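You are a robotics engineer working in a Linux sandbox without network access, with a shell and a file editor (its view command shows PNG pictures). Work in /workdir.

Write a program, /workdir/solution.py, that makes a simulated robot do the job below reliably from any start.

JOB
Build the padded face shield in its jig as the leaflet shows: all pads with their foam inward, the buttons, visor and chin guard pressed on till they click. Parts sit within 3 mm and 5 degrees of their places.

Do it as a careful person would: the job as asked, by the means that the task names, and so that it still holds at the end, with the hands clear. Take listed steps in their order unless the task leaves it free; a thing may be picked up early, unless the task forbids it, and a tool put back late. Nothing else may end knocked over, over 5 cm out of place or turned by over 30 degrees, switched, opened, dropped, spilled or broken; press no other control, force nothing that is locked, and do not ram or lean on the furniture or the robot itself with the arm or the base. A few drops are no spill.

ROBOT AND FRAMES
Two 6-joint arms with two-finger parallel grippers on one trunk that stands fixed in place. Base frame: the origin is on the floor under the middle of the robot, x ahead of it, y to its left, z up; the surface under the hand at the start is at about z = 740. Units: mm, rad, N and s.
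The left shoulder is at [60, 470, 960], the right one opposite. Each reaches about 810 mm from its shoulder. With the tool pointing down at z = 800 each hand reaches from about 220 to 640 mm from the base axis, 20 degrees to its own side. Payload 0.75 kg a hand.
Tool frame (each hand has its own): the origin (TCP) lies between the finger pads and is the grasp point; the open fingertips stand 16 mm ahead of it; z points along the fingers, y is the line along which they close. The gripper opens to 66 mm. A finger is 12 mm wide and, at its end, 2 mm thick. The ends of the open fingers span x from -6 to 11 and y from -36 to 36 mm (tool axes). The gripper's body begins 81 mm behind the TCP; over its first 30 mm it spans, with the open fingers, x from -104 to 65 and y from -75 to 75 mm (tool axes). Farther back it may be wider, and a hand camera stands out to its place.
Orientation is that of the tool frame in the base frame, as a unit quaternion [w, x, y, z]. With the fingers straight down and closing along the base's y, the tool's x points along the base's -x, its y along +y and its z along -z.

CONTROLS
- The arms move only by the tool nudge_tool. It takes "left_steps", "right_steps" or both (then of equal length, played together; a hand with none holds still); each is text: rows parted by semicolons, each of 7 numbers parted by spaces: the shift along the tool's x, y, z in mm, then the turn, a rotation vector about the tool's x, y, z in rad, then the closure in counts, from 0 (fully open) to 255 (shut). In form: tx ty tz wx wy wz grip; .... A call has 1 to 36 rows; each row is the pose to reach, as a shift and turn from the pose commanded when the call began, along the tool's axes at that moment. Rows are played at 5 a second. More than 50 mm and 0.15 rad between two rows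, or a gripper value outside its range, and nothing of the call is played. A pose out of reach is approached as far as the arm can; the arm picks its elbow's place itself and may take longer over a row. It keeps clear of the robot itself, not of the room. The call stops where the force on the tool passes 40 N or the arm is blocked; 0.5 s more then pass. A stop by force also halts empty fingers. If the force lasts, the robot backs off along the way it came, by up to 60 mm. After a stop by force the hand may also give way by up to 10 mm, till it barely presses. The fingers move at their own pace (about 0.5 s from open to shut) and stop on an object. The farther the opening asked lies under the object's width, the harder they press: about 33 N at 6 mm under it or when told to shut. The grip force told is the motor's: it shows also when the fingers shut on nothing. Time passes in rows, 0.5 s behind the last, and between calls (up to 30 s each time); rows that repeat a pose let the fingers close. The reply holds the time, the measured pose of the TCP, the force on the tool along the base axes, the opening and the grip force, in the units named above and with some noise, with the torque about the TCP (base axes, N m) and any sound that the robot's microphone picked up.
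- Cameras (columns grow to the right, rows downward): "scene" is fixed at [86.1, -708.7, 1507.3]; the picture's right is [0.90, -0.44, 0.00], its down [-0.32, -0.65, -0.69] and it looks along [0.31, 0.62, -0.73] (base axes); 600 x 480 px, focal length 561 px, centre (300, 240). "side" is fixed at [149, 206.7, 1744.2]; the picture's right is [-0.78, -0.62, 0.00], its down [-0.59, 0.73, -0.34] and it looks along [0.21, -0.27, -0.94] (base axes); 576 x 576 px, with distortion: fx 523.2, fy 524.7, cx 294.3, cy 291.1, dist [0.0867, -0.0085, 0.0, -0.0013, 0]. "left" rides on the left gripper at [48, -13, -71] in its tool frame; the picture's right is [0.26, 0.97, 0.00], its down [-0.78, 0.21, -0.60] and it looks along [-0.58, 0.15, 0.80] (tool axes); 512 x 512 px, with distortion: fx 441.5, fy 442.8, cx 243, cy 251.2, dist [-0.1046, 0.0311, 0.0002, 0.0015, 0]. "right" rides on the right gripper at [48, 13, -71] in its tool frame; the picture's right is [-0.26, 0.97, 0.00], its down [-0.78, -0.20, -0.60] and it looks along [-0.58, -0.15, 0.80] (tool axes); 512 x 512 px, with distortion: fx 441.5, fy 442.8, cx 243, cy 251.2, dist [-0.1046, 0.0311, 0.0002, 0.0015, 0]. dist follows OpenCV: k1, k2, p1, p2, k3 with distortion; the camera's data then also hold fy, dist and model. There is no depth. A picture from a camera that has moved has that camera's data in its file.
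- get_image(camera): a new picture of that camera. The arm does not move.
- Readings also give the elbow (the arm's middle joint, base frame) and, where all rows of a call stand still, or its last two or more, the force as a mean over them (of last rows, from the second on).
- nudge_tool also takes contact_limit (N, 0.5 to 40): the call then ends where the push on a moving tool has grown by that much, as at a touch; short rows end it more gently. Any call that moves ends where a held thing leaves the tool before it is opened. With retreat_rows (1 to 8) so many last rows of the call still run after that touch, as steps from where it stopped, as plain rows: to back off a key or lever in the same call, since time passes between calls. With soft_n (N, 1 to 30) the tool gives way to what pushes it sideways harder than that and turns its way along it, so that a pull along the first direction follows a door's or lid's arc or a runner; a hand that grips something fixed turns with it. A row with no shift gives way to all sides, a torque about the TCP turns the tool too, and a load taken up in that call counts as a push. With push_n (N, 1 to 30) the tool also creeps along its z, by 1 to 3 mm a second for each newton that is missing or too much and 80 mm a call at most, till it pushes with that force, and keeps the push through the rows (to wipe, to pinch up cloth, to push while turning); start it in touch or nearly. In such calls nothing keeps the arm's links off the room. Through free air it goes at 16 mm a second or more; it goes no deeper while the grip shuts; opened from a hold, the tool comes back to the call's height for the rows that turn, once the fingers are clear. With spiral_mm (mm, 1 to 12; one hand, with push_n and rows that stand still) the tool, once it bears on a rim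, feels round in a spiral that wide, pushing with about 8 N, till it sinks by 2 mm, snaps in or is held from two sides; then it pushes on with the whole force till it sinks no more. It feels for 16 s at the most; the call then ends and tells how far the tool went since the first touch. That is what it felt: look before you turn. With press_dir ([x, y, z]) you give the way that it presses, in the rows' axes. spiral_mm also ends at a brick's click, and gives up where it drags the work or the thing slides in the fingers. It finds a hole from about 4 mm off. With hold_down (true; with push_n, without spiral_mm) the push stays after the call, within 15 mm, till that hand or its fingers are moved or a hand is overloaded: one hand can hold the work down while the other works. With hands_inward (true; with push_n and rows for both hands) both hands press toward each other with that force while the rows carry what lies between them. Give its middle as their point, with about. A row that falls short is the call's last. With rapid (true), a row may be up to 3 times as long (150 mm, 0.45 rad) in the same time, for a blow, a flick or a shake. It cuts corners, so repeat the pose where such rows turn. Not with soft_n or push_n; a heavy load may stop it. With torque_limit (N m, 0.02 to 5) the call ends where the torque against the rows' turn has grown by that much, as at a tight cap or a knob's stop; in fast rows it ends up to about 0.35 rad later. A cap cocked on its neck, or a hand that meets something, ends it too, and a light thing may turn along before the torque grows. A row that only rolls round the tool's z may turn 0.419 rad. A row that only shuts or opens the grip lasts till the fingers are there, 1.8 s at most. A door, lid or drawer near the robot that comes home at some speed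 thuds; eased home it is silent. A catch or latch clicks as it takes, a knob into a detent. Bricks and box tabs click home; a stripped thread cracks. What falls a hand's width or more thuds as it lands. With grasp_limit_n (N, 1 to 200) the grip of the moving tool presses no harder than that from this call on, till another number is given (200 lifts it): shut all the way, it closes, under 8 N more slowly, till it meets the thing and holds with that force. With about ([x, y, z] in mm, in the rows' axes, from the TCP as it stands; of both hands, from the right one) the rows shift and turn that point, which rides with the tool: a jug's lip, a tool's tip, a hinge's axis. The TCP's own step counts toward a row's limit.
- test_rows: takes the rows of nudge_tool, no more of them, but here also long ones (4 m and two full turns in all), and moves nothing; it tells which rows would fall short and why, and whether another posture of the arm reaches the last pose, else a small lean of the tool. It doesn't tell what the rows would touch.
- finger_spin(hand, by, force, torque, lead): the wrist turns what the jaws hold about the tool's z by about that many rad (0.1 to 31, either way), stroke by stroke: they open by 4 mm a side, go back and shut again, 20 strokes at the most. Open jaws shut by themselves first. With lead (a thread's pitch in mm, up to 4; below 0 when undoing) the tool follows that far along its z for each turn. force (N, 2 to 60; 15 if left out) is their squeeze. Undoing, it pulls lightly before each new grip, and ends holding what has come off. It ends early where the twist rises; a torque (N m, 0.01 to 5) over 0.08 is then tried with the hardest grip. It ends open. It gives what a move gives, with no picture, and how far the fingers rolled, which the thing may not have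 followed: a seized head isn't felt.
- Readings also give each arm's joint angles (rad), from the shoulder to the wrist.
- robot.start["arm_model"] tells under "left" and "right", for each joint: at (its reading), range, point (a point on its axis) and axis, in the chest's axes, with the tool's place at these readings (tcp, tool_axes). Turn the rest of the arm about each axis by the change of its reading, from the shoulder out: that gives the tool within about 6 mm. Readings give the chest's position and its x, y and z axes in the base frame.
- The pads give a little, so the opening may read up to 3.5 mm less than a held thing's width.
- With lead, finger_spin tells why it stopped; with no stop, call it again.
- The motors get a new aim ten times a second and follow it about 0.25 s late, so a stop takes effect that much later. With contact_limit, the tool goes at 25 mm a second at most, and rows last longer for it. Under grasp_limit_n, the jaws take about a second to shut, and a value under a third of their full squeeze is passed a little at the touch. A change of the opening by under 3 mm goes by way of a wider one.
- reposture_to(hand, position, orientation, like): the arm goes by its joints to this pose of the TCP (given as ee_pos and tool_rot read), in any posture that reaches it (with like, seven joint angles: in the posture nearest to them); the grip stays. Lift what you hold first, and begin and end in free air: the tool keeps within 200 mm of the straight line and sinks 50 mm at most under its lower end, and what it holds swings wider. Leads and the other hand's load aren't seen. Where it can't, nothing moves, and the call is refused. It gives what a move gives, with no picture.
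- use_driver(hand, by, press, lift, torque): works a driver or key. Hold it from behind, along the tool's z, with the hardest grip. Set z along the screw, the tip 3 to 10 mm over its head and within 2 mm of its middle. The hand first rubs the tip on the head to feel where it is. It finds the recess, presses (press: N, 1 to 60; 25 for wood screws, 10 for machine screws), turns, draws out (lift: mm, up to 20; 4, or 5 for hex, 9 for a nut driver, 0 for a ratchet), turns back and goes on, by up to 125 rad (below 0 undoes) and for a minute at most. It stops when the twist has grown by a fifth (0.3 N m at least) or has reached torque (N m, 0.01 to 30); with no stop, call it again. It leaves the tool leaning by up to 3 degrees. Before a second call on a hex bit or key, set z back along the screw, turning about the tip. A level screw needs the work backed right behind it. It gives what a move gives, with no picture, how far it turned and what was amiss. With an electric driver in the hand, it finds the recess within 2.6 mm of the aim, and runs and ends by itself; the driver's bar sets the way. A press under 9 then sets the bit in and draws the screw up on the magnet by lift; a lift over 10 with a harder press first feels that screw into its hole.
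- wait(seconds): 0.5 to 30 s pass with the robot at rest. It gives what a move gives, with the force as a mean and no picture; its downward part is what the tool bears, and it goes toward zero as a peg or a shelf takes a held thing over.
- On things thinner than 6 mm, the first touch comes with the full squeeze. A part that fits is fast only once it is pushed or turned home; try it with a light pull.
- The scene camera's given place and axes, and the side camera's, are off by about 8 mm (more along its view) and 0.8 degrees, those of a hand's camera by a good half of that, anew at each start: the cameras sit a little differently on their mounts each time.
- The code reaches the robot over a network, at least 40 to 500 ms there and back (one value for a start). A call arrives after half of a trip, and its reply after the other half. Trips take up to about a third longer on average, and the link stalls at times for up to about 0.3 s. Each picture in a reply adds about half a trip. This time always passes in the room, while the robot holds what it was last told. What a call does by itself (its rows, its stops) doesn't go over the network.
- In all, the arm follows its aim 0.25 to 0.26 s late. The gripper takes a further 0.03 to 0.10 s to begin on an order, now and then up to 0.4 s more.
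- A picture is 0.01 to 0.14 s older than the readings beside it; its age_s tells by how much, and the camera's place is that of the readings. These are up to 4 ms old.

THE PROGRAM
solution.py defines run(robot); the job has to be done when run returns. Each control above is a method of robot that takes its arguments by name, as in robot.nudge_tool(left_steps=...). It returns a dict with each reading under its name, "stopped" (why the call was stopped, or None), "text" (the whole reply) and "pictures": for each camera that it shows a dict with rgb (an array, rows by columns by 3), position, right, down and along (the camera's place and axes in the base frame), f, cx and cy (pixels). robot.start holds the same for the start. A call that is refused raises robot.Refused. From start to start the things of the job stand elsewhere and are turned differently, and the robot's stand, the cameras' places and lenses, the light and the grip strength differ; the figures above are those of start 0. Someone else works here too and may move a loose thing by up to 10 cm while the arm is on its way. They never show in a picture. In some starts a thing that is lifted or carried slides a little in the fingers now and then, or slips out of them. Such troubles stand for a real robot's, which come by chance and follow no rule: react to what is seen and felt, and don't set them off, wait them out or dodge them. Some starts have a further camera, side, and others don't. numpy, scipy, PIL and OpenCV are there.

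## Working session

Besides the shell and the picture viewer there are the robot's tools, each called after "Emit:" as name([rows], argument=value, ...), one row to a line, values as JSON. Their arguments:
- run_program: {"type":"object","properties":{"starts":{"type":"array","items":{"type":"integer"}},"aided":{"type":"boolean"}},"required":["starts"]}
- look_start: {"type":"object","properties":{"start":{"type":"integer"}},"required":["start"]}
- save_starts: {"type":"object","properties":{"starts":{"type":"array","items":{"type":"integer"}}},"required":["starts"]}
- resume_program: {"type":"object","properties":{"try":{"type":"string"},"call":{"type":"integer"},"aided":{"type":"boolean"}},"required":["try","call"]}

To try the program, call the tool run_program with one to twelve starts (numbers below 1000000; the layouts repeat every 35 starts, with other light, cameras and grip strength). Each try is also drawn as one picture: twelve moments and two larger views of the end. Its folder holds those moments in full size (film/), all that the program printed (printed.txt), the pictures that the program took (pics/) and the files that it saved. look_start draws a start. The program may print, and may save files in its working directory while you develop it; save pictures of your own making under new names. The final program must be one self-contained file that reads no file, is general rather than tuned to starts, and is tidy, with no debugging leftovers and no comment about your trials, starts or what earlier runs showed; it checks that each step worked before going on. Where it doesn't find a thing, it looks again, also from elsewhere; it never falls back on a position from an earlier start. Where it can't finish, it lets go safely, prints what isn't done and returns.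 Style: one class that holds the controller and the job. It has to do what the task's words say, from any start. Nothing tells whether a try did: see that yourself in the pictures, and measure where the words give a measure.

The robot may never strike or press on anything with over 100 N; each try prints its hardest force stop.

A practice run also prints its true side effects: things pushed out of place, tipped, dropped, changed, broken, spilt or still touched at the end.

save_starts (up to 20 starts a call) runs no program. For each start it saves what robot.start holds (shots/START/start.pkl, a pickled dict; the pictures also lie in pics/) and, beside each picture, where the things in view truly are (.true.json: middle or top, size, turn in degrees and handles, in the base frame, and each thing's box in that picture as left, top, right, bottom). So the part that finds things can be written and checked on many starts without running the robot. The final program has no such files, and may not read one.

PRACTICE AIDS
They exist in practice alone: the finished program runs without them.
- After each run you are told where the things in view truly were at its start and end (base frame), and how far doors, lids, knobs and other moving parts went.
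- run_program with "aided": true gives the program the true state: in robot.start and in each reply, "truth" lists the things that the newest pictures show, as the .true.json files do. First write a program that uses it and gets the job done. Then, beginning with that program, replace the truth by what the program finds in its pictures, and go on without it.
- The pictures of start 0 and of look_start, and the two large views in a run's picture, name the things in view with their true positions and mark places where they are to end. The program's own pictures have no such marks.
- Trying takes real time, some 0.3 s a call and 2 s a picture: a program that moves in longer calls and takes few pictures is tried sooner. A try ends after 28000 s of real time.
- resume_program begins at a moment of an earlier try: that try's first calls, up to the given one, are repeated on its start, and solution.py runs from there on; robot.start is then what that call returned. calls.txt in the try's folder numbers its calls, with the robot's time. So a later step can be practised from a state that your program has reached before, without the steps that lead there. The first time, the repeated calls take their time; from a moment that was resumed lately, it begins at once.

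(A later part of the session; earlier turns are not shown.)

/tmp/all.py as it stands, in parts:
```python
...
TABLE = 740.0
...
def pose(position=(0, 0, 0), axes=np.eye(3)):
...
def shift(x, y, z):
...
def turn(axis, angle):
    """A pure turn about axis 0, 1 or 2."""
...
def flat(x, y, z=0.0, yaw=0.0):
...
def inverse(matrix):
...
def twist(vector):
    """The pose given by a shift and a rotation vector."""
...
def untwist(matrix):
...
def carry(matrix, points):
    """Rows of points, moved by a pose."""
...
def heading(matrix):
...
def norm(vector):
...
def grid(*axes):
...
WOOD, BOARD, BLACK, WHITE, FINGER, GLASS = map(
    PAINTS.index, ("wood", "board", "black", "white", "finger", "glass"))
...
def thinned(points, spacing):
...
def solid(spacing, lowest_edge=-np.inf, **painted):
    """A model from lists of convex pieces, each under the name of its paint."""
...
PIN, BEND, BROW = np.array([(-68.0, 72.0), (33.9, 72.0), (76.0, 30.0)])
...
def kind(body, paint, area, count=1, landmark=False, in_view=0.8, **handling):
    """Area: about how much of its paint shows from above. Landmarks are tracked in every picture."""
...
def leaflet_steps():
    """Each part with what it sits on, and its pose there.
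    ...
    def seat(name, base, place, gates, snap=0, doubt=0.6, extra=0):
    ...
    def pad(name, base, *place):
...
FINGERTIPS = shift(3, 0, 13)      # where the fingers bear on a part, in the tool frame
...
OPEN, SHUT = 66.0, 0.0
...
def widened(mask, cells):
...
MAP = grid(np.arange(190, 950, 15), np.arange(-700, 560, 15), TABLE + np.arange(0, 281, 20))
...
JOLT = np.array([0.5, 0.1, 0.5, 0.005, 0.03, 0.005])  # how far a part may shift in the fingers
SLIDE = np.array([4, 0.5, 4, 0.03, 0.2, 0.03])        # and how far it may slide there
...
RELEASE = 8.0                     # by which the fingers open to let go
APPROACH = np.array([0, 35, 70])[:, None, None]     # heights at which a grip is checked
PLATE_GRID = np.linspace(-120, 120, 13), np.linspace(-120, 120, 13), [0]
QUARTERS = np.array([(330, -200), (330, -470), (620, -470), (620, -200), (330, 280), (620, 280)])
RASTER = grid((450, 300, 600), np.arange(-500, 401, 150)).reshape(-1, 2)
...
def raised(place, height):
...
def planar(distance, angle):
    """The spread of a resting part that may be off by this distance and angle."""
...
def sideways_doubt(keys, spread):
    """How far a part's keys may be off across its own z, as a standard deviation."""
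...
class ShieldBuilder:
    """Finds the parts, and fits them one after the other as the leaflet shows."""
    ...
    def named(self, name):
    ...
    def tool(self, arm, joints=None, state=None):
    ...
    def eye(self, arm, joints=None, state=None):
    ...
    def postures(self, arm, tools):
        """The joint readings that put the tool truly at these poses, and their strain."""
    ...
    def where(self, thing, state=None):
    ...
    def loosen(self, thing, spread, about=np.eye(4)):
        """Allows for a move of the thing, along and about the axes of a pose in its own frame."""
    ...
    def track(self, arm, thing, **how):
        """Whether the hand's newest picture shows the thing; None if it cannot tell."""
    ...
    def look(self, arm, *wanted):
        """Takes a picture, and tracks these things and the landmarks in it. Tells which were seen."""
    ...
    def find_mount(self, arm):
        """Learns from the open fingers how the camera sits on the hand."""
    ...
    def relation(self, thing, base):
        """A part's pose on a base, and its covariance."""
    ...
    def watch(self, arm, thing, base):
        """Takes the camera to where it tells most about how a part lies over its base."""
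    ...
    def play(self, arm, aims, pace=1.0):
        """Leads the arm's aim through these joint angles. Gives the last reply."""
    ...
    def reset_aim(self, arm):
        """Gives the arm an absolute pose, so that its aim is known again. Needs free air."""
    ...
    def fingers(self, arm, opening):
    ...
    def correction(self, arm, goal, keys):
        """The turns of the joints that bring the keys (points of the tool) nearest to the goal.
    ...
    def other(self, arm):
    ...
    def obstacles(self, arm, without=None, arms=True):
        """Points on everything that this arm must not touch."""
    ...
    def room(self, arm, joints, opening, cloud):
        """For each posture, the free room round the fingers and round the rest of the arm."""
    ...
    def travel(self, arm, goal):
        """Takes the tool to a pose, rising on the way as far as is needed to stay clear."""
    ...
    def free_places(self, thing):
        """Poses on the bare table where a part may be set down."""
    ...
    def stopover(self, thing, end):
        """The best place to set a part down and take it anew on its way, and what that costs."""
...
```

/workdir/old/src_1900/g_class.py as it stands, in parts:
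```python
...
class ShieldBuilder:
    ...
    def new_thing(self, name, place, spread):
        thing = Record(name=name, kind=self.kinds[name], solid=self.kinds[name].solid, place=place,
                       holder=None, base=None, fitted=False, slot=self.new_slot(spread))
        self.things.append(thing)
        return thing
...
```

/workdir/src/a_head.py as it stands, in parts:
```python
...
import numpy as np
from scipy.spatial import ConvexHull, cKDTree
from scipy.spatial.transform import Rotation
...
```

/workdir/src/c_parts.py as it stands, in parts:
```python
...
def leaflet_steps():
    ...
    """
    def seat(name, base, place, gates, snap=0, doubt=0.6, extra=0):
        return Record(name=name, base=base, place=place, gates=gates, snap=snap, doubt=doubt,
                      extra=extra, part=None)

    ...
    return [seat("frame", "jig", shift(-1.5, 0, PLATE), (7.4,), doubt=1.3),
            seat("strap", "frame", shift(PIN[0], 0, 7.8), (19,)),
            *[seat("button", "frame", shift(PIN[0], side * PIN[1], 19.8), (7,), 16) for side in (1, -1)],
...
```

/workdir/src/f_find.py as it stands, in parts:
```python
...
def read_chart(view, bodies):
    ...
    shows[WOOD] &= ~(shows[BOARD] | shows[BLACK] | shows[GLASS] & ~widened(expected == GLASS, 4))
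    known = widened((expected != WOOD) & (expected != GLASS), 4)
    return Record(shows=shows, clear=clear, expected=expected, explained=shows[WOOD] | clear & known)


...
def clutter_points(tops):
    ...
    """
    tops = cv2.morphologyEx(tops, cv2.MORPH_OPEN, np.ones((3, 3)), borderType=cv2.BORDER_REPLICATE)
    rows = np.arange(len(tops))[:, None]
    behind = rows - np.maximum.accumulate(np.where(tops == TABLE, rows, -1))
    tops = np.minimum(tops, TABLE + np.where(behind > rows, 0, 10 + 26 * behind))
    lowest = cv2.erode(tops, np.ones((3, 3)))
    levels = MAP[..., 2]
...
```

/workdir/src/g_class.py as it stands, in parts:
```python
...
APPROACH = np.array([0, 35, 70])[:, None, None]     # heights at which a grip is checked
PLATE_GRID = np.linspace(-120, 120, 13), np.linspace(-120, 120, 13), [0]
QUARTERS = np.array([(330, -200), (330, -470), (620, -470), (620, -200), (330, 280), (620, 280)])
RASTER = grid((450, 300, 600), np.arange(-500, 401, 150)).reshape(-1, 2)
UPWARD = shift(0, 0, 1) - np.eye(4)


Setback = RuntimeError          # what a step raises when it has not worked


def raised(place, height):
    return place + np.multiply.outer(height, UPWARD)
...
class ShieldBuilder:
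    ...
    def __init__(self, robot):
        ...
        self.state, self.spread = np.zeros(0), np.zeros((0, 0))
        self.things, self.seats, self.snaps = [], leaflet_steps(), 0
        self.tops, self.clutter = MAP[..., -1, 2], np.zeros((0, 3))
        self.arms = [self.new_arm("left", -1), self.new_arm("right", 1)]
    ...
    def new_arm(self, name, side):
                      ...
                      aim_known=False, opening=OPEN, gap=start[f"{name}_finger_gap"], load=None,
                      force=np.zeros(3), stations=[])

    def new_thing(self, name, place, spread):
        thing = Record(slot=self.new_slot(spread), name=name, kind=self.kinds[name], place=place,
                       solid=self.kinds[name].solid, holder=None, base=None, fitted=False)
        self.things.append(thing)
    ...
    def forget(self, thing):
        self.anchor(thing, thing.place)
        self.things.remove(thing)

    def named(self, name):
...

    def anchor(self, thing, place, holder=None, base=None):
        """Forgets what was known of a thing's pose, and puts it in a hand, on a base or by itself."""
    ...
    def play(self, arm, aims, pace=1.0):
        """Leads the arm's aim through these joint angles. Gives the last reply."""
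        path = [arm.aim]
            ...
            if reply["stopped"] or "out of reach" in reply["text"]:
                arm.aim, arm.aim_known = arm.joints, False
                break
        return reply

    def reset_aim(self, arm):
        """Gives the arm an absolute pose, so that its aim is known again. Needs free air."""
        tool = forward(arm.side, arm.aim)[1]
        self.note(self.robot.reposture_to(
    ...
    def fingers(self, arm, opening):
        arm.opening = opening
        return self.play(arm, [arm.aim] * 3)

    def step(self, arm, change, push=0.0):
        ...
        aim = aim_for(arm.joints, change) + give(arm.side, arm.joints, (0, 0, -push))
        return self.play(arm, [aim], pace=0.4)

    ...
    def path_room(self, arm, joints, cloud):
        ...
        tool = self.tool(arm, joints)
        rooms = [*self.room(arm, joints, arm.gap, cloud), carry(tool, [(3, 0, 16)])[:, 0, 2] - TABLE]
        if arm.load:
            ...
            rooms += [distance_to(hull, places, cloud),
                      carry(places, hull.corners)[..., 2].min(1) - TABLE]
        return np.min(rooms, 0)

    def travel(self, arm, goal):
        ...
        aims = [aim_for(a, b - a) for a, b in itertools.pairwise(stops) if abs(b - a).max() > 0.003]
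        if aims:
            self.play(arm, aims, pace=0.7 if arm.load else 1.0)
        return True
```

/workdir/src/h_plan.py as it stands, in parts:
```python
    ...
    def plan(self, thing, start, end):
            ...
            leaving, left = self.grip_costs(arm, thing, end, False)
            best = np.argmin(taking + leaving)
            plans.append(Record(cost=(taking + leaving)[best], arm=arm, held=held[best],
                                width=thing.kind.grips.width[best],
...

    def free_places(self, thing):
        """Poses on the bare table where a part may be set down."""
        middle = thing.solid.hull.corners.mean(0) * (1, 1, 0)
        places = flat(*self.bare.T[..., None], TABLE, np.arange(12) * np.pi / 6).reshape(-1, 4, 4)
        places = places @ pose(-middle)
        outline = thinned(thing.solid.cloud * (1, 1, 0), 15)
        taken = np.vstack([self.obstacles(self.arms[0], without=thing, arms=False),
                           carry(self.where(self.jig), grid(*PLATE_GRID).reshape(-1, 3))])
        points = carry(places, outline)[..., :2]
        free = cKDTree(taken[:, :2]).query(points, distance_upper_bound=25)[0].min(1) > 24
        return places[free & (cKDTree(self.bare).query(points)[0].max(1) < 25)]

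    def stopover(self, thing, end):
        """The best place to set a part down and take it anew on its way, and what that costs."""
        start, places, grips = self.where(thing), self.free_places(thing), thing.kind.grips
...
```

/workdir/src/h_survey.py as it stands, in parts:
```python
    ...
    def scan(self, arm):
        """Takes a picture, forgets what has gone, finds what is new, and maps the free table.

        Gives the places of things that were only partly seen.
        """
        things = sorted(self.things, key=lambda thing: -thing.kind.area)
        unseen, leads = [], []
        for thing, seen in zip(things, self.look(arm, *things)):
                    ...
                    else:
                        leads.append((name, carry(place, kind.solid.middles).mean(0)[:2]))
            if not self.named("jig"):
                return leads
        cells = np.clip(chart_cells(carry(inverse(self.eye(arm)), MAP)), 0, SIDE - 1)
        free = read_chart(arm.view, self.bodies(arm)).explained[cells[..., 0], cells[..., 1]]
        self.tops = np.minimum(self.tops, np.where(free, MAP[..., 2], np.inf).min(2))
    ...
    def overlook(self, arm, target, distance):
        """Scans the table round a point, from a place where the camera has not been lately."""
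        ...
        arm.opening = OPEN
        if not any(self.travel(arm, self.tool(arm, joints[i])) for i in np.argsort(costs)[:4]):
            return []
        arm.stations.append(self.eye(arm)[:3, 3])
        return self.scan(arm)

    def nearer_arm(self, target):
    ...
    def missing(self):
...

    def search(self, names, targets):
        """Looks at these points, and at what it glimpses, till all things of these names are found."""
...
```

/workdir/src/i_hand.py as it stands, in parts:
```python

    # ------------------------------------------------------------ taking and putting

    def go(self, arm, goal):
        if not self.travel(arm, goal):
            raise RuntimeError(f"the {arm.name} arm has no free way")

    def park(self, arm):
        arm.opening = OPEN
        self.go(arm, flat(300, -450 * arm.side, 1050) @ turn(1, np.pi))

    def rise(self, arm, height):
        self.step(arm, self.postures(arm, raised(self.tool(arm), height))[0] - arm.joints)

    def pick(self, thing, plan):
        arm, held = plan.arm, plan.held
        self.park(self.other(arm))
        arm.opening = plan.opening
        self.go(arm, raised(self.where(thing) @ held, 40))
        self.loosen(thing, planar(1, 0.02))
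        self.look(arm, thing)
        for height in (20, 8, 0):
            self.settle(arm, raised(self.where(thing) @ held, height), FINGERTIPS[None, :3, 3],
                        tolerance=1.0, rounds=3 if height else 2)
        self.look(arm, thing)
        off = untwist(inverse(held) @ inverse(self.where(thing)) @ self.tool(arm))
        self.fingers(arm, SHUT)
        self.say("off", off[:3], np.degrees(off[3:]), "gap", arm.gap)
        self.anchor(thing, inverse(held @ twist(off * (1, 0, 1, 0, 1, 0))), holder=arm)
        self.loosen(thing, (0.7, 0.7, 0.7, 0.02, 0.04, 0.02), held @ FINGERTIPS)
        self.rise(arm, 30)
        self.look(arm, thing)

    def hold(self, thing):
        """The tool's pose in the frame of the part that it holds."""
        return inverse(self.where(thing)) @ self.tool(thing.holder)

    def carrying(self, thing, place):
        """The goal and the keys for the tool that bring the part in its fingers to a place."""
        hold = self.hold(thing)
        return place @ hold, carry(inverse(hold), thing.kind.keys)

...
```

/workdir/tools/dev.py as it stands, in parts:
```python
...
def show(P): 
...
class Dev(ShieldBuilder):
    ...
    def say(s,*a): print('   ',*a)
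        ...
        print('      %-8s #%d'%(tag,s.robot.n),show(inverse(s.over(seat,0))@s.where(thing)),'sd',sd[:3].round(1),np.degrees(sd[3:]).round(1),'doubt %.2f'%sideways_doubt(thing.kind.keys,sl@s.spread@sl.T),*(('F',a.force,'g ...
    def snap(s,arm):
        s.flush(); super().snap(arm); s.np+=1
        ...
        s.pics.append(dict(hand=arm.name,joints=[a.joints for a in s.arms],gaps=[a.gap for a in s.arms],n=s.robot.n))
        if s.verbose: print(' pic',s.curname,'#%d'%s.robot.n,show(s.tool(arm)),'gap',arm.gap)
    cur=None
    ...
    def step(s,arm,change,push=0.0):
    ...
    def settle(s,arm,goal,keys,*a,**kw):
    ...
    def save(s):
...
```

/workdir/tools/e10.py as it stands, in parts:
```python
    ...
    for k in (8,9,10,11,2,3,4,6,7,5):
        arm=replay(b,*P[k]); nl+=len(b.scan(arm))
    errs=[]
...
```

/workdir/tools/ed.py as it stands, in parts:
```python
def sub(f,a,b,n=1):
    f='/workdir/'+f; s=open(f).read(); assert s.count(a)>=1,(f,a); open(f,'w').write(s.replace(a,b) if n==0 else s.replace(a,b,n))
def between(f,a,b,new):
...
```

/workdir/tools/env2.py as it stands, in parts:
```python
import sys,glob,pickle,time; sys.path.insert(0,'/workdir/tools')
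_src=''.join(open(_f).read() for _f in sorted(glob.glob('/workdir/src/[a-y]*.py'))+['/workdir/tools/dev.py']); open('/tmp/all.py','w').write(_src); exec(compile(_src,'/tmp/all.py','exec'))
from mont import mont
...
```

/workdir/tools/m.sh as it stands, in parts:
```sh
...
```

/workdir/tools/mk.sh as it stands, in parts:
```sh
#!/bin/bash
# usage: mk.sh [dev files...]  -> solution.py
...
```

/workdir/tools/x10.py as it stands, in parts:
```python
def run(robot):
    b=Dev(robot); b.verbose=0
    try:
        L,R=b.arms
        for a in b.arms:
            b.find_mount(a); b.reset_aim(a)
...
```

View /workdir/v/a.png

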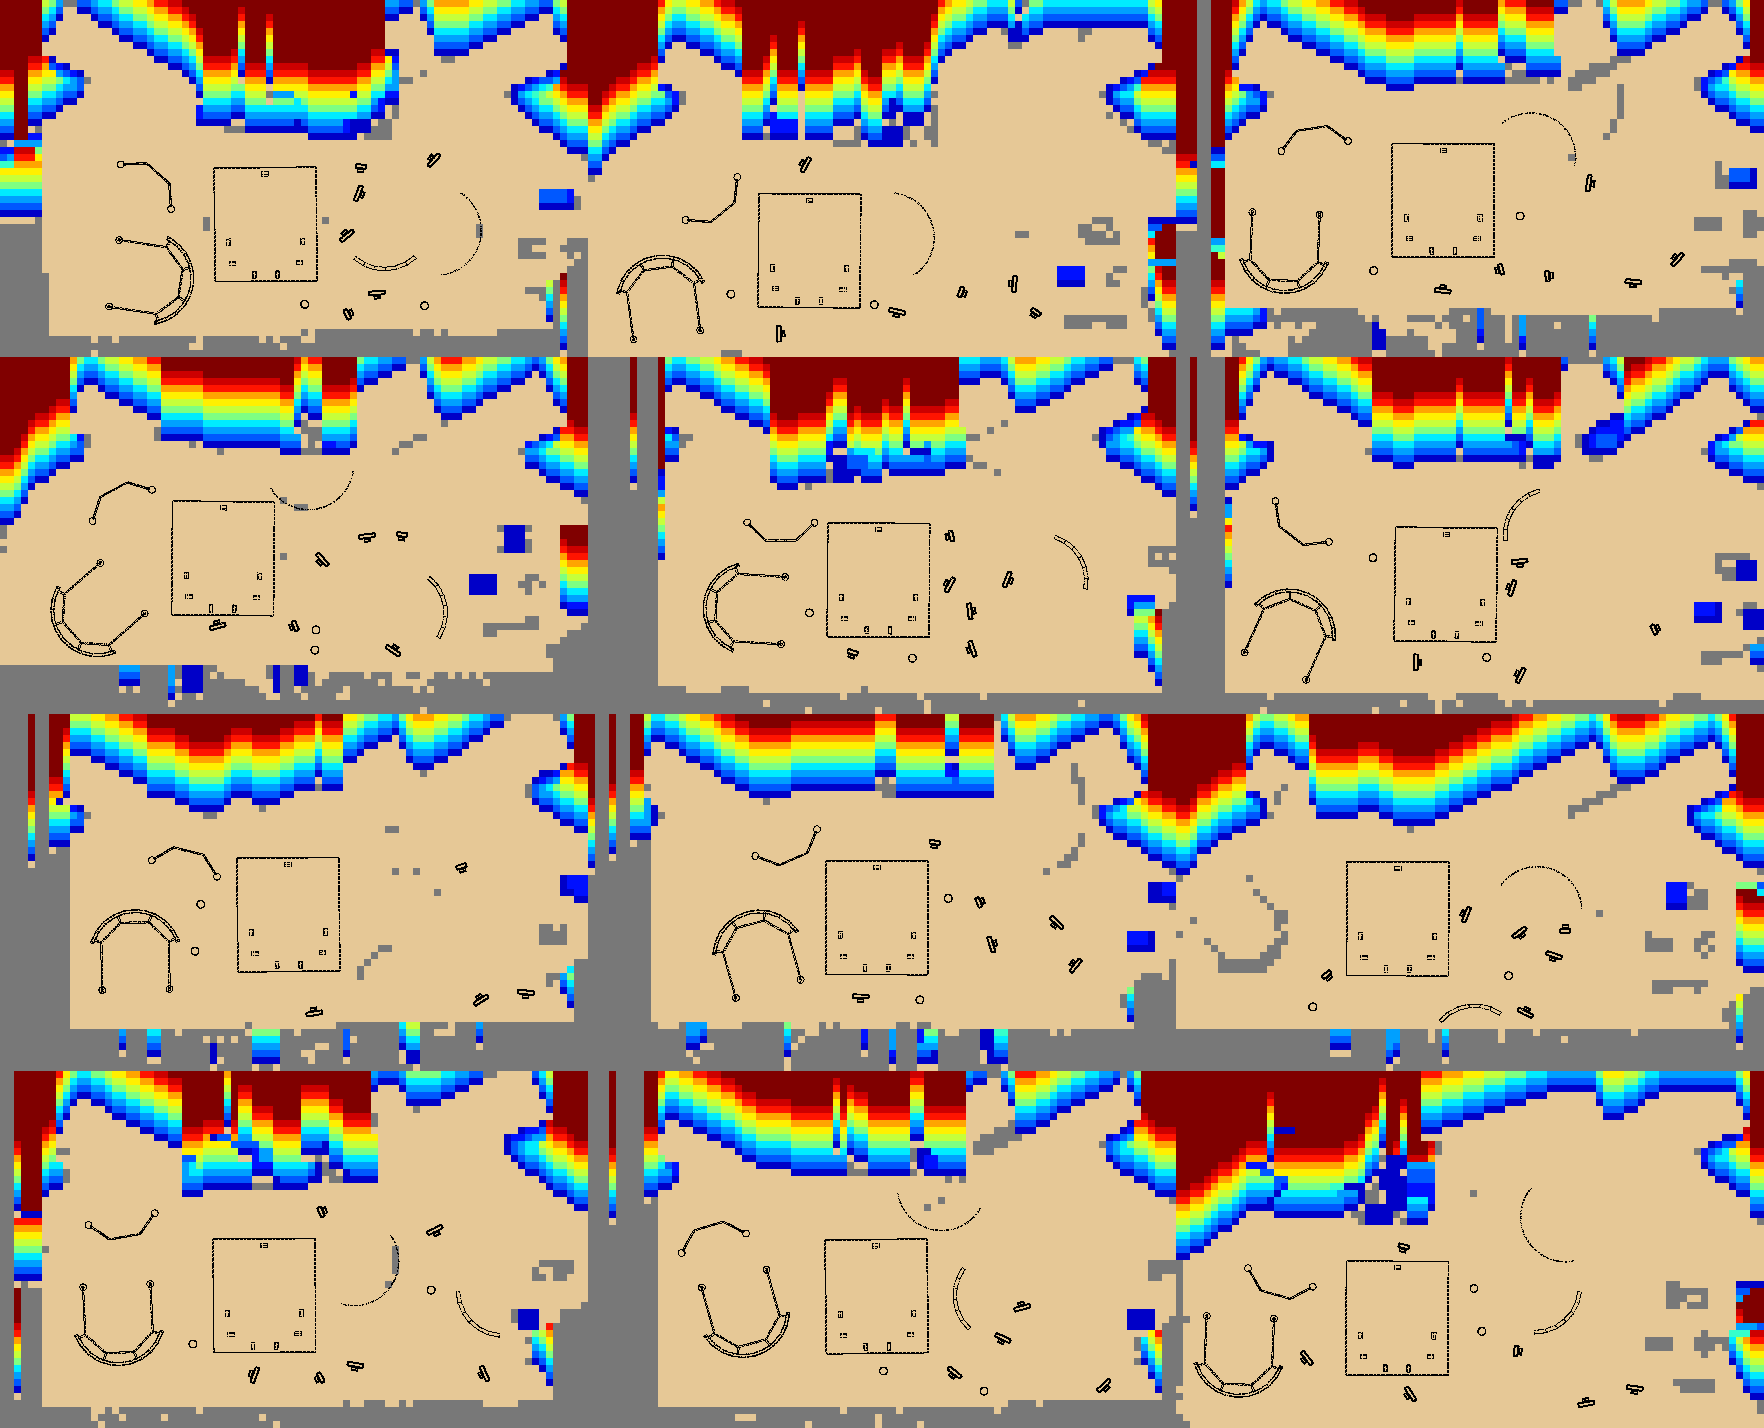

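```bash
cd /workdir; cat > /tmp/ed2.py <<'E'
exec(open('/workdir/tools/ed.py').read())
S='src/h_survey.py'
sub(F,'''    known = widened((expected != WOOD) & (expected != GLASS), 4)
    return Record(shows=shows, clear=clear, expected=expected, explained=shows[WOOD] | clear & known)
''','''    explained = shows[WOOD] | clear & widened((expected != WOOD) & (expected != GLASS), 4)
    explained = cv2.medianBlur(explained.astype("u1"), 5) == 0
    return Record(shows=shows, clear=clear, expected=expected,
                  explained=widened(~widened(explained, 6), 5))
''')
sub(F,'''    explained = cv2.medianBlur(explained.astype("u1"), 5) == 0
    return Record(shows=shows, clear=clear, expected=expected,
                  explained=widened(~widened(explained, 6), 5))
''','''    specks = cv2.medianBlur(explained.astype("u1"), 5) == 0
    return Record(shows=shows, clear=clear, expected=expected, explained=explained,
                  free=widened(~widened(specks, 7), 6))
''')
sub(F,'''    tops = cv2.morphologyEx(tops, cv2.MORPH_OPEN, np.ones((3, 3)), borderType=cv2.BORDER_REPLICATE)
''','''    tops = ndimage.grey_closing(ndimage.grey_opening(tops, 2), 3)
''')
sub(F,'cv2.erode(tops, np.ones((3, 3)))','ndimage.grey_erosion(tops, 3)')
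sub(A,'from scipy.spatial import','from scipy import ndimage\nfrom scipy.spatial import')
sub(S,'.explained[cells','.free[cells')
sub(S,'''        """Takes a picture, forgets what has gone, finds what is new, and maps the free table.

        Gives the places of things that were only partly seen.
        """''','''        """Takes a picture, forgets what has gone, finds what is new, and maps the free table."""''')
sub(S,'unseen, leads = [], []','unseen = []')
sub(S,'''leads.append((name, carry(place, kind.solid.middles).mean(0)[:2]))''','''self.leads[name] = carry(place, kind.solid.middles).mean(0)[:2]''')
sub(S,'''                return leads
''','''                return
''')
sub(S,'''        return leads
''','')
sub(S,'''        if not any(self.travel(arm, self.tool(arm, joints[i])) for i in np.argsort(costs)[:4]):
            return []
        arm.stations.append(self.eye(arm)[:3, 3])
        return self.scan(arm)
''','''        if any(self.travel(arm, self.tool(arm, joints[i])) for i in np.argsort(costs)[:4]):
            arm.stations.append(self.eye(arm)[:3, 3])
            self.scan(arm)
''')
between(S,'    def search',None,'''    def search(self, names):
        """Follows its leads, and looks the table over, till all things of these names are found."""
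        near = next((self.leads[name] for name in names if name in self.leads), RASTER.mean(0))
        spots = list(RASTER[np.argsort(norm(RASTER - near))])
        for view in itertools.count():
            wanted = [name for name in self.missing() if name in names]
            if not (wanted and spots):
                return
            leads = [name for name in wanted if name in self.leads]
            target = self.leads.pop(leads[0]) if leads and view % 4 < 3 else spots.pop(0)
            self.overlook(self.nearer_arm(target), target, 360)

    def survey(self):
        """Finds the jig, learns on it how both arms are off, and finds the parts."""
        self.search(["jig"])
        require(self.named("jig"), "the jig is not found")
        middle = self.middle(self.named("jig")[0])
        for arm, spots in zip(self.arms, (QUARTERS[4:], QUARTERS[:4])):
            for target, distance in [(middle, 380), (middle, 280)] + [(spot, 380) for spot in spots]:
                self.overlook(arm, target, distance)
        self.search(self.kinds)
''')
sub(G,'Setback = RuntimeError          # what a step raises when it has not worked\n\n\n','''def require(condition, trouble):
    """Ends a step that has not worked."""
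    if not condition:
        raise RuntimeError(trouble)


''')
sub(G,'''        self.anchor(thing, thing.place)
        self.things.remove(thing)
''','''        self.leads[thing.name] = self.middle(thing)
        self.anchor(thing, thing.place)
        self.things.remove(thing)
''')
sub(G,'''    def anchor(self''','''    def middle(self, thing):
        """The point of the table under a thing's middle."""
        return carry(self.where(thing), thing.solid.middles).mean(0)[:2]

    def anchor(self''')
sub(G,'''self.things, self.seats, self.snaps = [], leaflet_steps(), 0
''','''self.things, self.leads, self.seats = [], {}, leaflet_steps()
        self.snaps, self.setbacks, self.chance = 0, 0, np.random.default_rng(0)
''')
sub(G,'''                arm.aim, arm.aim_known = arm.joints, False
                break
        return reply
''','''                arm.aim, arm.aim_known = arm.joints, False
                raise RuntimeError(f"the {arm.name} arm was stopped: {reply['stopped'] or 'out of reach'}")
        require(not self.has_dropped(arm), f"the {arm.name} hand has lost its part")

    def has_dropped(self, arm):
        return arm.load and arm.gap < arm.least_gap
''')
sub(G,'"""Leads the arm\'s aim through these joint angles. Gives the last reply."""','"""Leads the arm\'s aim through these joint angles."""')
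sub(G,'return self.play(arm, [arm.aim] * 3)','self.play(arm, [arm.aim] * 3)')
sub(G,'return self.play(arm, [aim], pace=0.4)','self.play(arm, [aim], pace=0.4)')
sub(G,'force=np.zeros(3), stations=[])','least_gap=0, force=np.zeros(3), stations=[])')
sub(G,'''carry(tool, [(3, 0, 16)])[:, 0, 2] - TABLE]''','''carry(tool, [(3, 0, 16)])[:, 0, 2] - LOW_THINGS]''')
sub(G,'''.min(1) - TABLE]
        return np.min(rooms, 0)''','''.min(1) - LOW_THINGS]
        return np.min(rooms, 0)''')
sub(G,'UPWARD =','LOW_THINGS = TABLE + 12           # the level that a hand on its way takes for the ground\nUPWARD =')
sub(G,'''        if aims:
            self.play(arm, aims, pace=0.7 if arm.load else 1.0)''','''        if aims:
            self.play(arm, aims, pace=0.7 if arm.load else 1.0)''')
# ---- planning
sub(H,'''            best = np.argmin(taking + leaving)
''','''            best = np.argmin(taking + leaving + self.setbacks * self.chance.random(len(taking)))
''')
between(H,'    def free_places','    def stopover','''    def free_places(self, thing):
        """Poses on the bare table where a part may be set down."""
        cells, bare = MAP[:, :, 0], np.pad(self.tops[1:-1, 1:-1] == TABLE, 1)
        spots = cells[::2, ::2][bare[::2, ::2] & (cells[::2, ::2, 0] < 660)]
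        places = flat(*spots.T[..., None], np.arange(12) * np.pi / 6).reshape(-1, 4, 4)
        places = places @ pose(-thing.solid.middles.mean(0) * (1, 1, 0))
        taken = [cells[~bare], carry(self.where(self.named("jig")[0]), PLATE_GRID)]
        taken += [carry(self.where(other), other.solid.cloud) for other in self.things
                  if other is not thing]
        points = carry(places, thinned(thing.solid.cloud * (1, 1, 0), 15))[..., :2]
        gaps = cKDTree(np.vstack(taken)[:, :2]).query(points, distance_upper_bound=30)[0]
        return places[gaps.min(1) > 29]

''')
sub(G,'PLATE_GRID = np.linspace(-120, 120, 13), np.linspace(-120, 120, 13), [0]','PLATE_GRID = grid(np.linspace(-120, 120, 13), np.linspace(-120, 120, 13), [0]).reshape(-1, 3)')
open('/workdir/'+I,'w').write('''
    # ------------------------------------------------------------ taking and putting

    def go(self, arm, goal):
        require(self.travel(arm, goal), f"the {arm.name} arm has no free way")

    def park(self, arm):
        goal = flat(300, -450 * arm.side, 1050) @ turn(1, np.pi)
        if norm((self.tool(arm) - goal)[:3, 3]) > 50:
            arm.opening = OPEN
            self.go(arm, goal)

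    def rise(self, arm, height):
        self.step(arm, self.postures(arm, raised(self.tool(arm), height))[0] - arm.joints)
        if not arm.aim_known:
            self.reset_aim(arm)

    def pick(self, thing, plan):
        arm, held = plan.arm, plan.held
        self.park(self.other(arm))
        arm.opening = plan.opening
        self.go(arm, raised(self.where(thing) @ held, 40))
        for heights in ((), (20, 8, 0), (0,)):
            for height in heights:
                self.settle(arm, raised(self.where(thing) @ held, height), FINGERTIPS[None, :3, 3],
                            tolerance=1.0, rounds=3 if height else 2)
            self.loosen(thing, planar(1, 0.02) / (1 + 2 * len(heights)))
            require(self.look(arm, thing) != [False], f"the {thing.name} is not where it was")
            off = untwist(inverse(held) @ inverse(self.where(thing)) @ self.tool(arm))
            if abs(off[:3]).max() < 2.5:
                break
        self.fingers(arm, SHUT)
        self.say("picked", arm.name, off[:3], np.degrees(off[3:]), "gap", arm.gap)
        arm.least_gap = plan.width / 2 - 1
        if not arm.least_gap < arm.gap < plan.width + 2:
            self.fingers(arm, plan.opening)
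            raise RuntimeError(f"the fingers have missed the {thing.name}")
        self.anchor(thing, inverse(held @ twist(off * (1, 0, 1, 0, 1, 0))), holder=arm)
        self.loosen(thing, (0.7, 0.7, 0.7, 0.02, 0.04, 0.02), held @ FINGERTIPS)
        self.rise(arm, 30)
        self.look(arm, thing)

    def hold(self, thing):
        """The tool's pose in the frame of the part that it holds."""
        return inverse(self.where(thing)) @ self.tool(thing.holder)

    def carrying(self, thing, place):
        """The goal and the keys for the tool that bring the part in its fingers to a place."""
        hold = self.hold(thing)
        return place @ hold, carry(inverse(hold), thing.kind.keys)

    def bring(self, thing, place):
        goal = self.carrying(thing, place)[0]
        require(np.isfinite(self.postures(thing.holder, goal)[1]), f"the {thing.name} is held amiss")
        self.go(thing.holder, goal)
        self.loosen(thing, JOLT, self.hold(thing) @ FINGERTIPS)

    def over(self, seat, height=0):
        return raised(self.where(seat.on) @ seat.place @ seat.spin, height)

    def offsets(self, thing, place):
        """How far the part's keys lie from where they would with the part at this place."""
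        keys = thing.kind.keys
        return carry(inverse(place) @ self.where(thing), keys) - keys

    def height(self, thing, place):
        return self.offsets(thing, place)[:, 2].mean()

    def lower(self, thing, place, floor, most):
        """Lowers the part to this height over a place. Where it sticks, it pushes harder and harder.

        Ends at a snap, or where the most force does not help.
        """
        arm, push, snaps = thing.holder, 0, self.snaps
        while push <= most and self.snaps == snaps and (before := self.height(thing, place)) > floor:
            goal = raised(place, max(before - 3.5, floor - 1.5))
            self.step(arm, self.correction(arm, *self.carrying(thing, goal))[0], push)
            self.status("push %d" % push, thing, place, 2)
            sunk = before - self.height(thing, place)
            push = 0 if sunk > 2.5 else push + 3 * (sunk < 1)

    def see_load(self, arm, thing, *others):
        """Looks at a held part, and searches the picture for it if it has slid in the fingers."""
        seen = self.look(arm, *others, thing)
        if seen[-1] is False:
            self.loosen(thing, SLIDE, self.hold(thing) @ FINGERTIPS)
            seen[-1] = self.track(arm, thing, tries=16)
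        return all(seen)

    def let_go(self, thing, base=None):
        arm = thing.holder
        self.step(arm, np.zeros(6), 1.5)
        place = self.where(thing)
        self.anchor(thing, inverse(self.where(base)) @ place if base
                    else flat(*place[:2, 3], TABLE, heading(place)), base=base)
        self.loosen(thing, (1, 1, 2, 0.02, 0.02, 0.02) if base else planar(2, 0.04))
        self.fingers(arm, arm.gap + RELEASE + 2)
        self.rise(arm, 35)

    def set_down(self, thing, place):
        arm = thing.holder
        self.bring(thing, raised(place, 35))
        self.see_load(arm, thing)
        self.settle(arm, *self.carrying(thing, raised(place, 12)), 1.0, 3)
        self.lower(thing, place, -3, 3)
        self.let_go(thing)

    def line_up(self, thing, seat):
        """Holds the part over its seat, and looks till it is known well enough how it lies there."""
        arm, hover = thing.holder, seat.gates[0] + 18 + seat.extra
        watcher = self.other(arm)
        self.bring(thing, self.over(seat, hover))
        self.loosen(seat.on, planar(0.5, 0.005) / 2)
        sure = self.see_load(arm, thing, seat.on)
        for views in range(5):
            self.status("hover", thing, self.over(seat), 1, seat.on)
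            if abs(self.offsets(thing, self.over(seat, hover))).max() > 6:
                self.bring(thing, self.over(seat, hover))
            watched = self.watch(watcher, thing, seat.on) and self.see_load(watcher, thing, seat.on)
            sure = sure or watched
            doubt = sideways_doubt(thing.kind.keys, self.relation(thing, seat.on)[1])
            if (watched and doubt < seat.doubt * (1 + views / 4)
                    and abs(self.offsets(thing, self.over(seat, hover))).max() < 10):
                return
        require(sure and doubt < 3 * seat.doubt, f"the {thing.name} cannot be lined up")

    def enter(self, thing, seat):
        """Takes the part down through the gates of its seat. Tells whether it has passed them."""
        arm = thing.holder
        for gate in seat.gates:
            self.settle(arm, *self.carrying(thing, self.over(seat, gate + 3)), 0.8, 3)
            self.look(arm, seat.on, thing)
            self.look(self.other(arm), seat.on, thing)
            self.settle(arm, *self.carrying(thing, self.over(seat, gate + 2)), rounds=5)
            self.status("gate", thing, self.over(seat), 1, seat.on)
            floor, snaps = max(gate - 4, 0.8), self.snaps
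            self.lower(thing, self.over(seat), floor, 3)
            if self.snaps == snaps and self.height(thing, self.over(seat)) > floor + 1:
                self.status("stuck", thing, self.over(seat), 0, seat.on)
                return False
        return True

    def put(self, thing, seat):
        """Fits the held part and lets go of it. Tells whether it snapped on."""
        snaps = self.snaps
        try:
            for _ in range(4):
                self.line_up(thing, seat)
                if self.enter(thing, seat):
                    break
                self.rise(thing.holder, 15)
            else:
                raise RuntimeError(f"the {thing.name} does not go in")
            if self.snaps == snaps:
                self.lower(thing, self.over(seat), -4 if seat.snap else -1, seat.snap or 3)
        except RuntimeError:
            if self.snaps == snaps:
                raise
        self.status("pressed", thing, self.over(seat), 0, seat.on)
        self.let_go(thing, seat.on)
        return self.snaps > snaps
''')
open('/workdir/src/j_job.py','w').write('''
    # ------------------------------------------------------------ the job

    def sits(self, thing, seat):
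        """Whether the part is known to lie in its seat."""
        sideways, up = np.hsplit(self.offsets(thing, self.over(seat)), [2])
        return norm(sideways).max() < 2.5 and abs(up).max() < seat.play

    def verify(self, arm, thing, seat):
        """Looks at a part that this hand has just let go of. Tells whether it lies in its seat."""
        watcher = self.other(arm)
        seen = self.look(arm, seat.on, thing)[1]
        for views in range(3):
            if views == 0 or self.watch(watcher, thing, seat.on):
                seen = self.look(watcher, seat.on, thing)[1] or seen
            self.status("end", thing, self.over(seat), 0, seat.on)
            if seen and self.sits(thing, seat):
                return True
            if not seen:
                self.loosen(thing, (3, 3, 3, 0.1, 0.1, 0.1))
                seen = self.track(watcher, thing, tries=16)
        if not seen:
            self.forget(thing)
        return False

    def choose(self, seat):
        """The part that is to go into this seat, freshly seen."""
        self.search([seat.name, "visor"])
        loose = [thing for thing in self.named(seat.name) if not thing.fitted]
        require(loose, f"no {seat.name} is found")
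        thing = min(loose, key=lambda thing: (
            not thing.base, len(loose) > 1 and self.plan(thing, self.where(thing), self.over(seat)).cost))
        self.overlook(self.nearer_arm(self.middle(thing)), self.middle(thing), 300)
        require(thing in self.things and self.named("visor"), "things are not where they were")
        return thing

    def fill(self, seat):
        """Fits a part into this seat, or brings one a stage nearer to it."""
        seat.on, seat.spin = self.named(seat.base)[0], np.eye(4)
        thing = self.choose(seat)
        start, end = self.where(thing), self.over(seat)
        plan = self.plan(thing, start, end)
        self.say("=====", seat.name, plan.arm.name, "cost %.1f" % plan.cost, self.middle(thing))
        if plan.cost > AWKWARD and thing.stopovers < 3:
            cost, place = self.stopover(thing, end)
            self.say("stopover %.1f" % cost, place is not None and place[:2, 3])
            if cost < plan.cost:
                plan = self.plan(thing, start, place)
                self.pick(thing, plan)
                thing.stopovers += 1
                return self.set_down(thing, place @ plan.spin)
        require(np.isfinite(plan.cost), f"the {seat.name} cannot be reached")
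        seat.spin = plan.spin
        self.pick(thing, plan)
        if self.put(thing, seat):
            self.look(self.other(plan.arm), seat.on, thing)
            self.status("snapped", thing, self.over(seat), 0, seat.on)
        else:
            require(self.verify(plan.arm, thing, seat) and not seat.snap, f"the {seat.name} is not home")
        seat.part, thing.fitted, self.setbacks = thing, True, 0

    def lay_aside(self, thing):
        """Sets a held part down on the nearest free place that the hand can reach."""
        arm, places = thing.holder, self.free_places(thing)
        joints, costs = self.postures(arm, raised(places @ self.hold(thing), APPROACH[:, 0]))
        costs = costs.max(0) + 0.01 * norm((places - self.where(thing))[:, :3, 3])
        some = np.argsort(costs)[:200]
        rooms = self.room(arm, joints[0, some], arm.gap + RELEASE, self.obstacles(arm, arms=False))
        some = some[np.isfinite(costs[some]) & (np.min(rooms, 0) > 10)]
        require(len(some), f"there is no place for the {thing.name}")
        self.set_down(thing, places[some[0]])

    def recover(self):
        """Takes both hands up and empties them."""
        for arm in self.arms:
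            if self.has_dropped(arm):
                self.forget(arm.load)
            level = self.tool(arm)[2, 3]
            self.rise(arm, np.clip((TABLE + 70 if self.named("visor") else TABLE + 220) - level, 20, 220))
        for arm in self.arms:
            if arm.load:
                self.park(self.other(arm))
                self.lay_aside(arm.load)

    def open_seat(self):
        return next((seat for seat in self.seats if not seat.part), None)

    def build(self):
        for arm in self.arms:
            self.find_mount(arm)
            self.reset_aim(arm)
        surveyed = False
        while self.open_seat() and self.setbacks < MOST_SETBACKS:
            try:
                if self.setbacks:
                    self.recover()
                if not surveyed:
                    self.survey()
                    surveyed = True
                self.fill(self.open_seat())
            except (RuntimeError, self.robot.Refused) as trouble:
                print(f"Setback: {trouble}.")
                self.setbacks += 1
        self.recover()
        for arm in self.arms:
            self.park(arm)
        undone = [seat.name for seat in self.seats if not seat.part]
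        print(f"Not fitted: {', '.join(undone)}." if undone else "The face shield is built.")
''')
sub(G,'UPWARD =','AWKWARD = 12                      # the cost of a carry above which a stopover is considered\nMOST_SETBACKS = 8                 # in one step\nUPWARD =')
sub(G,'holder=None, base=None, fitted=False)','holder=None, base=None, fitted=False,\n                       stopovers=0)')
sub(C,'doubt=0.6, extra=0):','doubt=0.6, extra=0, play=2.2):')
sub(C,'extra=extra, part=None)','extra=extra, play=play, part=None)')
sub(C,'shift(PIN[0], 0, 7.8), (19,))','shift(PIN[0], 0, 7.8), (19,), play=5)')
open('/workdir/src/z_run.py','w').write('''

def run(robot):
    ShieldBuilder(robot).build()
''')
D_='tools/dev.py'
between(D_,'    def say','    def snap','''    def say(s,*a): print('   #%d'%s.robot.n,*a)
    def status(s,tag,thing,place,level=0,base=None):
        if level>s.verbose+1: return
        a=thing.holder; x=()
        if base:
            sp=s.relation(thing,base)[1]; x=('doubt %.2f sdz %.1f'%(sideways_doubt(thing.kind.keys,sp),sp[2,2]**.5),)
        print('      %-8s #%d'%(tag,s.robot.n),show(inverse(place)@s.where(thing)),*x,*(('F',a.force,'gap',a.gap) if a else ()))
    def forget(s,t): s.say('forget',t.name,s.middle(t)); super().forget(t)
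    def new_thing(s,name,place,spread): s.say('new',name,show(place)); return super().new_thing(name,place,spread)
''')
sub(D_,"print(' pic',s.curname","print(' pic',s.curname")
open('/workdir/tools/x11.py','w').write('''def run(robot):
    b=Dev(robot); b.verbose=1
    try: b.build()
    finally: b.save()
''')
E
python3 /tmp/ed2.py; sed -i 's/nl+=len(b.scan(arm))/b.scan(arm)/' tools/e10.py; bash tools/m.sh | cut -c1-100
```

```text
10 25s slots 10 leads 0 missing ['wide pad', 'temple pad', 'visor', 'chin guard'] fram 4/1 butt 5/0 
13 25s slots 11 leads 0 missing ['visor', 'chin guard'] fram 4/-0 wide 4/0 butt 4/0 butt 4/0 wide 4/
21 30s slots 11 leads 0 missing ['frame', 'strap'] butt 5/0 wide 5/0 temp 4/-2 wide 5/-0 wide 6/-0 w
30 30s slots 13 leads 0 missing [] fram 6/-0 butt 6/0 wide 7/0 temp 8/1 temp 7/-1 wide 7/-0 stra 8/0
31 32s slots 12 leads 0 missing ['temple pad'] butt 3/0 fram 4/0 butt 5/0 wide 4/0 stra 5/1 wide 6/1
32 24s slots 13 leads 0 missing [] butt 5/0 butt 5/0 temp 6/-1 temp 5/-0 wide 5/0 wide 4/-1 wide 3/-
0 28s slots 13 leads 0 missing [] fram 3/0 butt 5/0 butt 6/0 wide 6/0 wide 6/-0 temp 6/2 stra 4/0 wi
1 26s slots 12 leads 0 missing ['chin guard'] wide 3/-1 wide 4/0 butt 2/0 temp 5/-0 fram 1/-0 stra 3
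3 29s slots 12 leads 0 missing ['chin guard'] butt 6/0 butt 6/0 temp 5/-2 wide 5/-1 temp 4/-0 fram 6
4 34s slots 14 leads 0 missing [] butt 5/0 butt 4/0 wide 6/-1 wide 5/0 temp 5/-1 wide 3/-1 fram 7/-1
6 23s slots 12 leads 0 missing ['visor'] stra 9/-0 butt 8/0 butt 6/0 wide 6/-1 wide 6/-0 wide 6/0 te
7 26s slots 12 leads 0 missing ['temple pad', 'visor'] butt 6/0 butt 5/0 wide 7/-0 wide 4/-0 wide 8/
```

View /workdir/v/a.png

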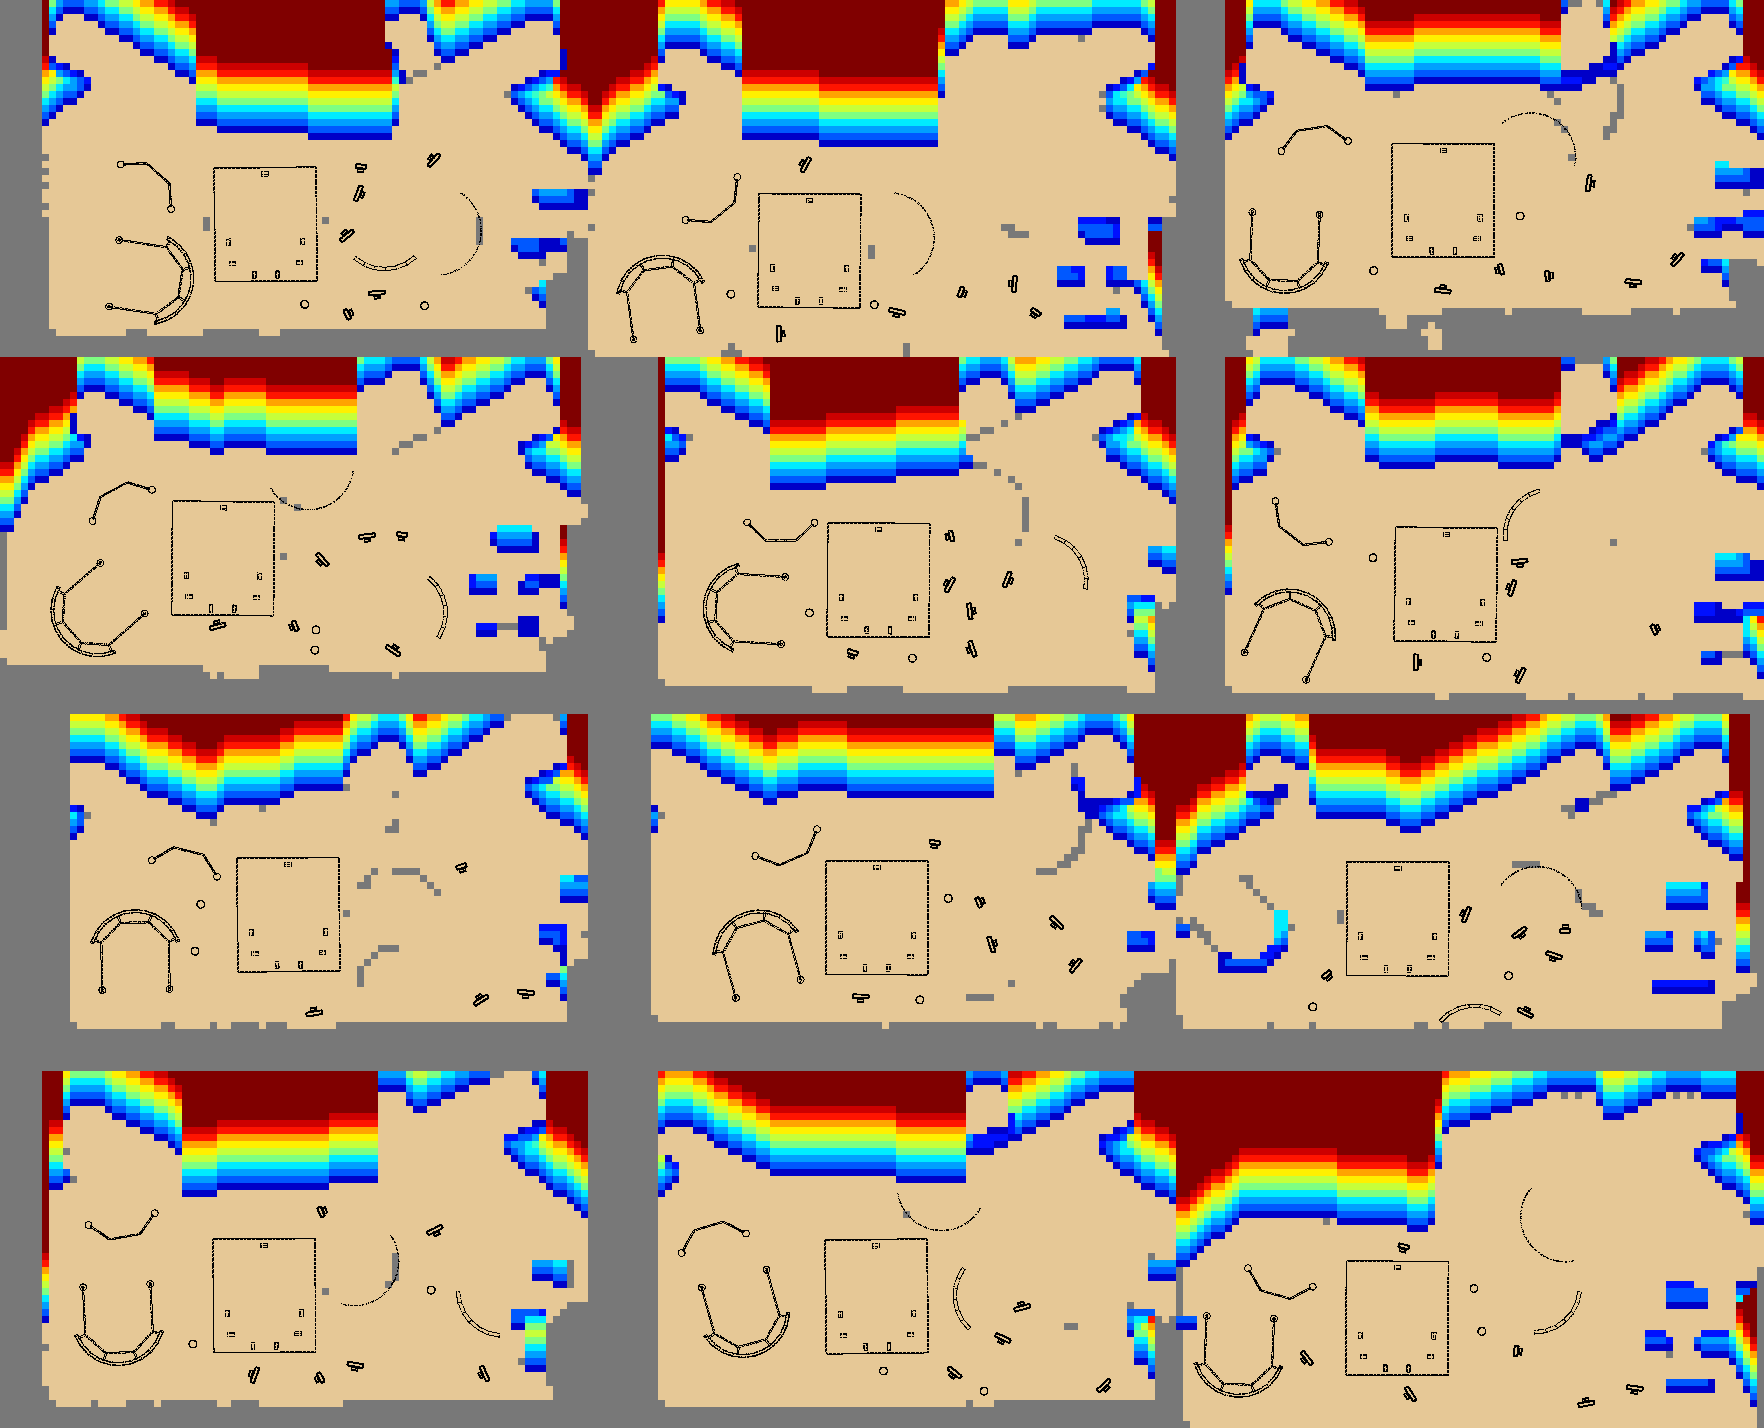

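```bash
cd /workdir; cat > tools/x11.py <<'E'
import sys,traceback
def run(robot):
    out=sys.stdout; sys.stdout=open('trace.txt','w',buffering=1); t0=time.process_time(); b=None
    try:
        b=Dev(robot); b.verbose=1; b.build()
    except Exception: traceback.print_exc(file=sys.stdout)
    finally:
        sys.stdout.close(); sys.stdout=out
        if b: b.save()
    L=open('trace.txt').read().split('\n')
    print('calls',b.robot.n,'pics',b.np,'cpu %.0f'%(time.process_time()-t0),'setbacks',sum(l.startswith('Setback') for l in L),'stuck',sum(' stuck ' in l for l in L),L[-2][:150])
E
cat > tools/t.sh <<'E'
#!/bin/bash
# short trace: t.sh RUN_start [grep -v extra]
f=$(ls -d /workdir/runs/$1* | head -1)/trace.txt
grep -v -E "^ pic|^     [a-z(].* (ok |BAD)|^   settle|push [0-9]|hover  |gate  ${2:+|$2}" $f | cut -c1-170
E
chmod +x tools/t.sh; tools/mk.sh dev x11
```

```text
(no output)
```

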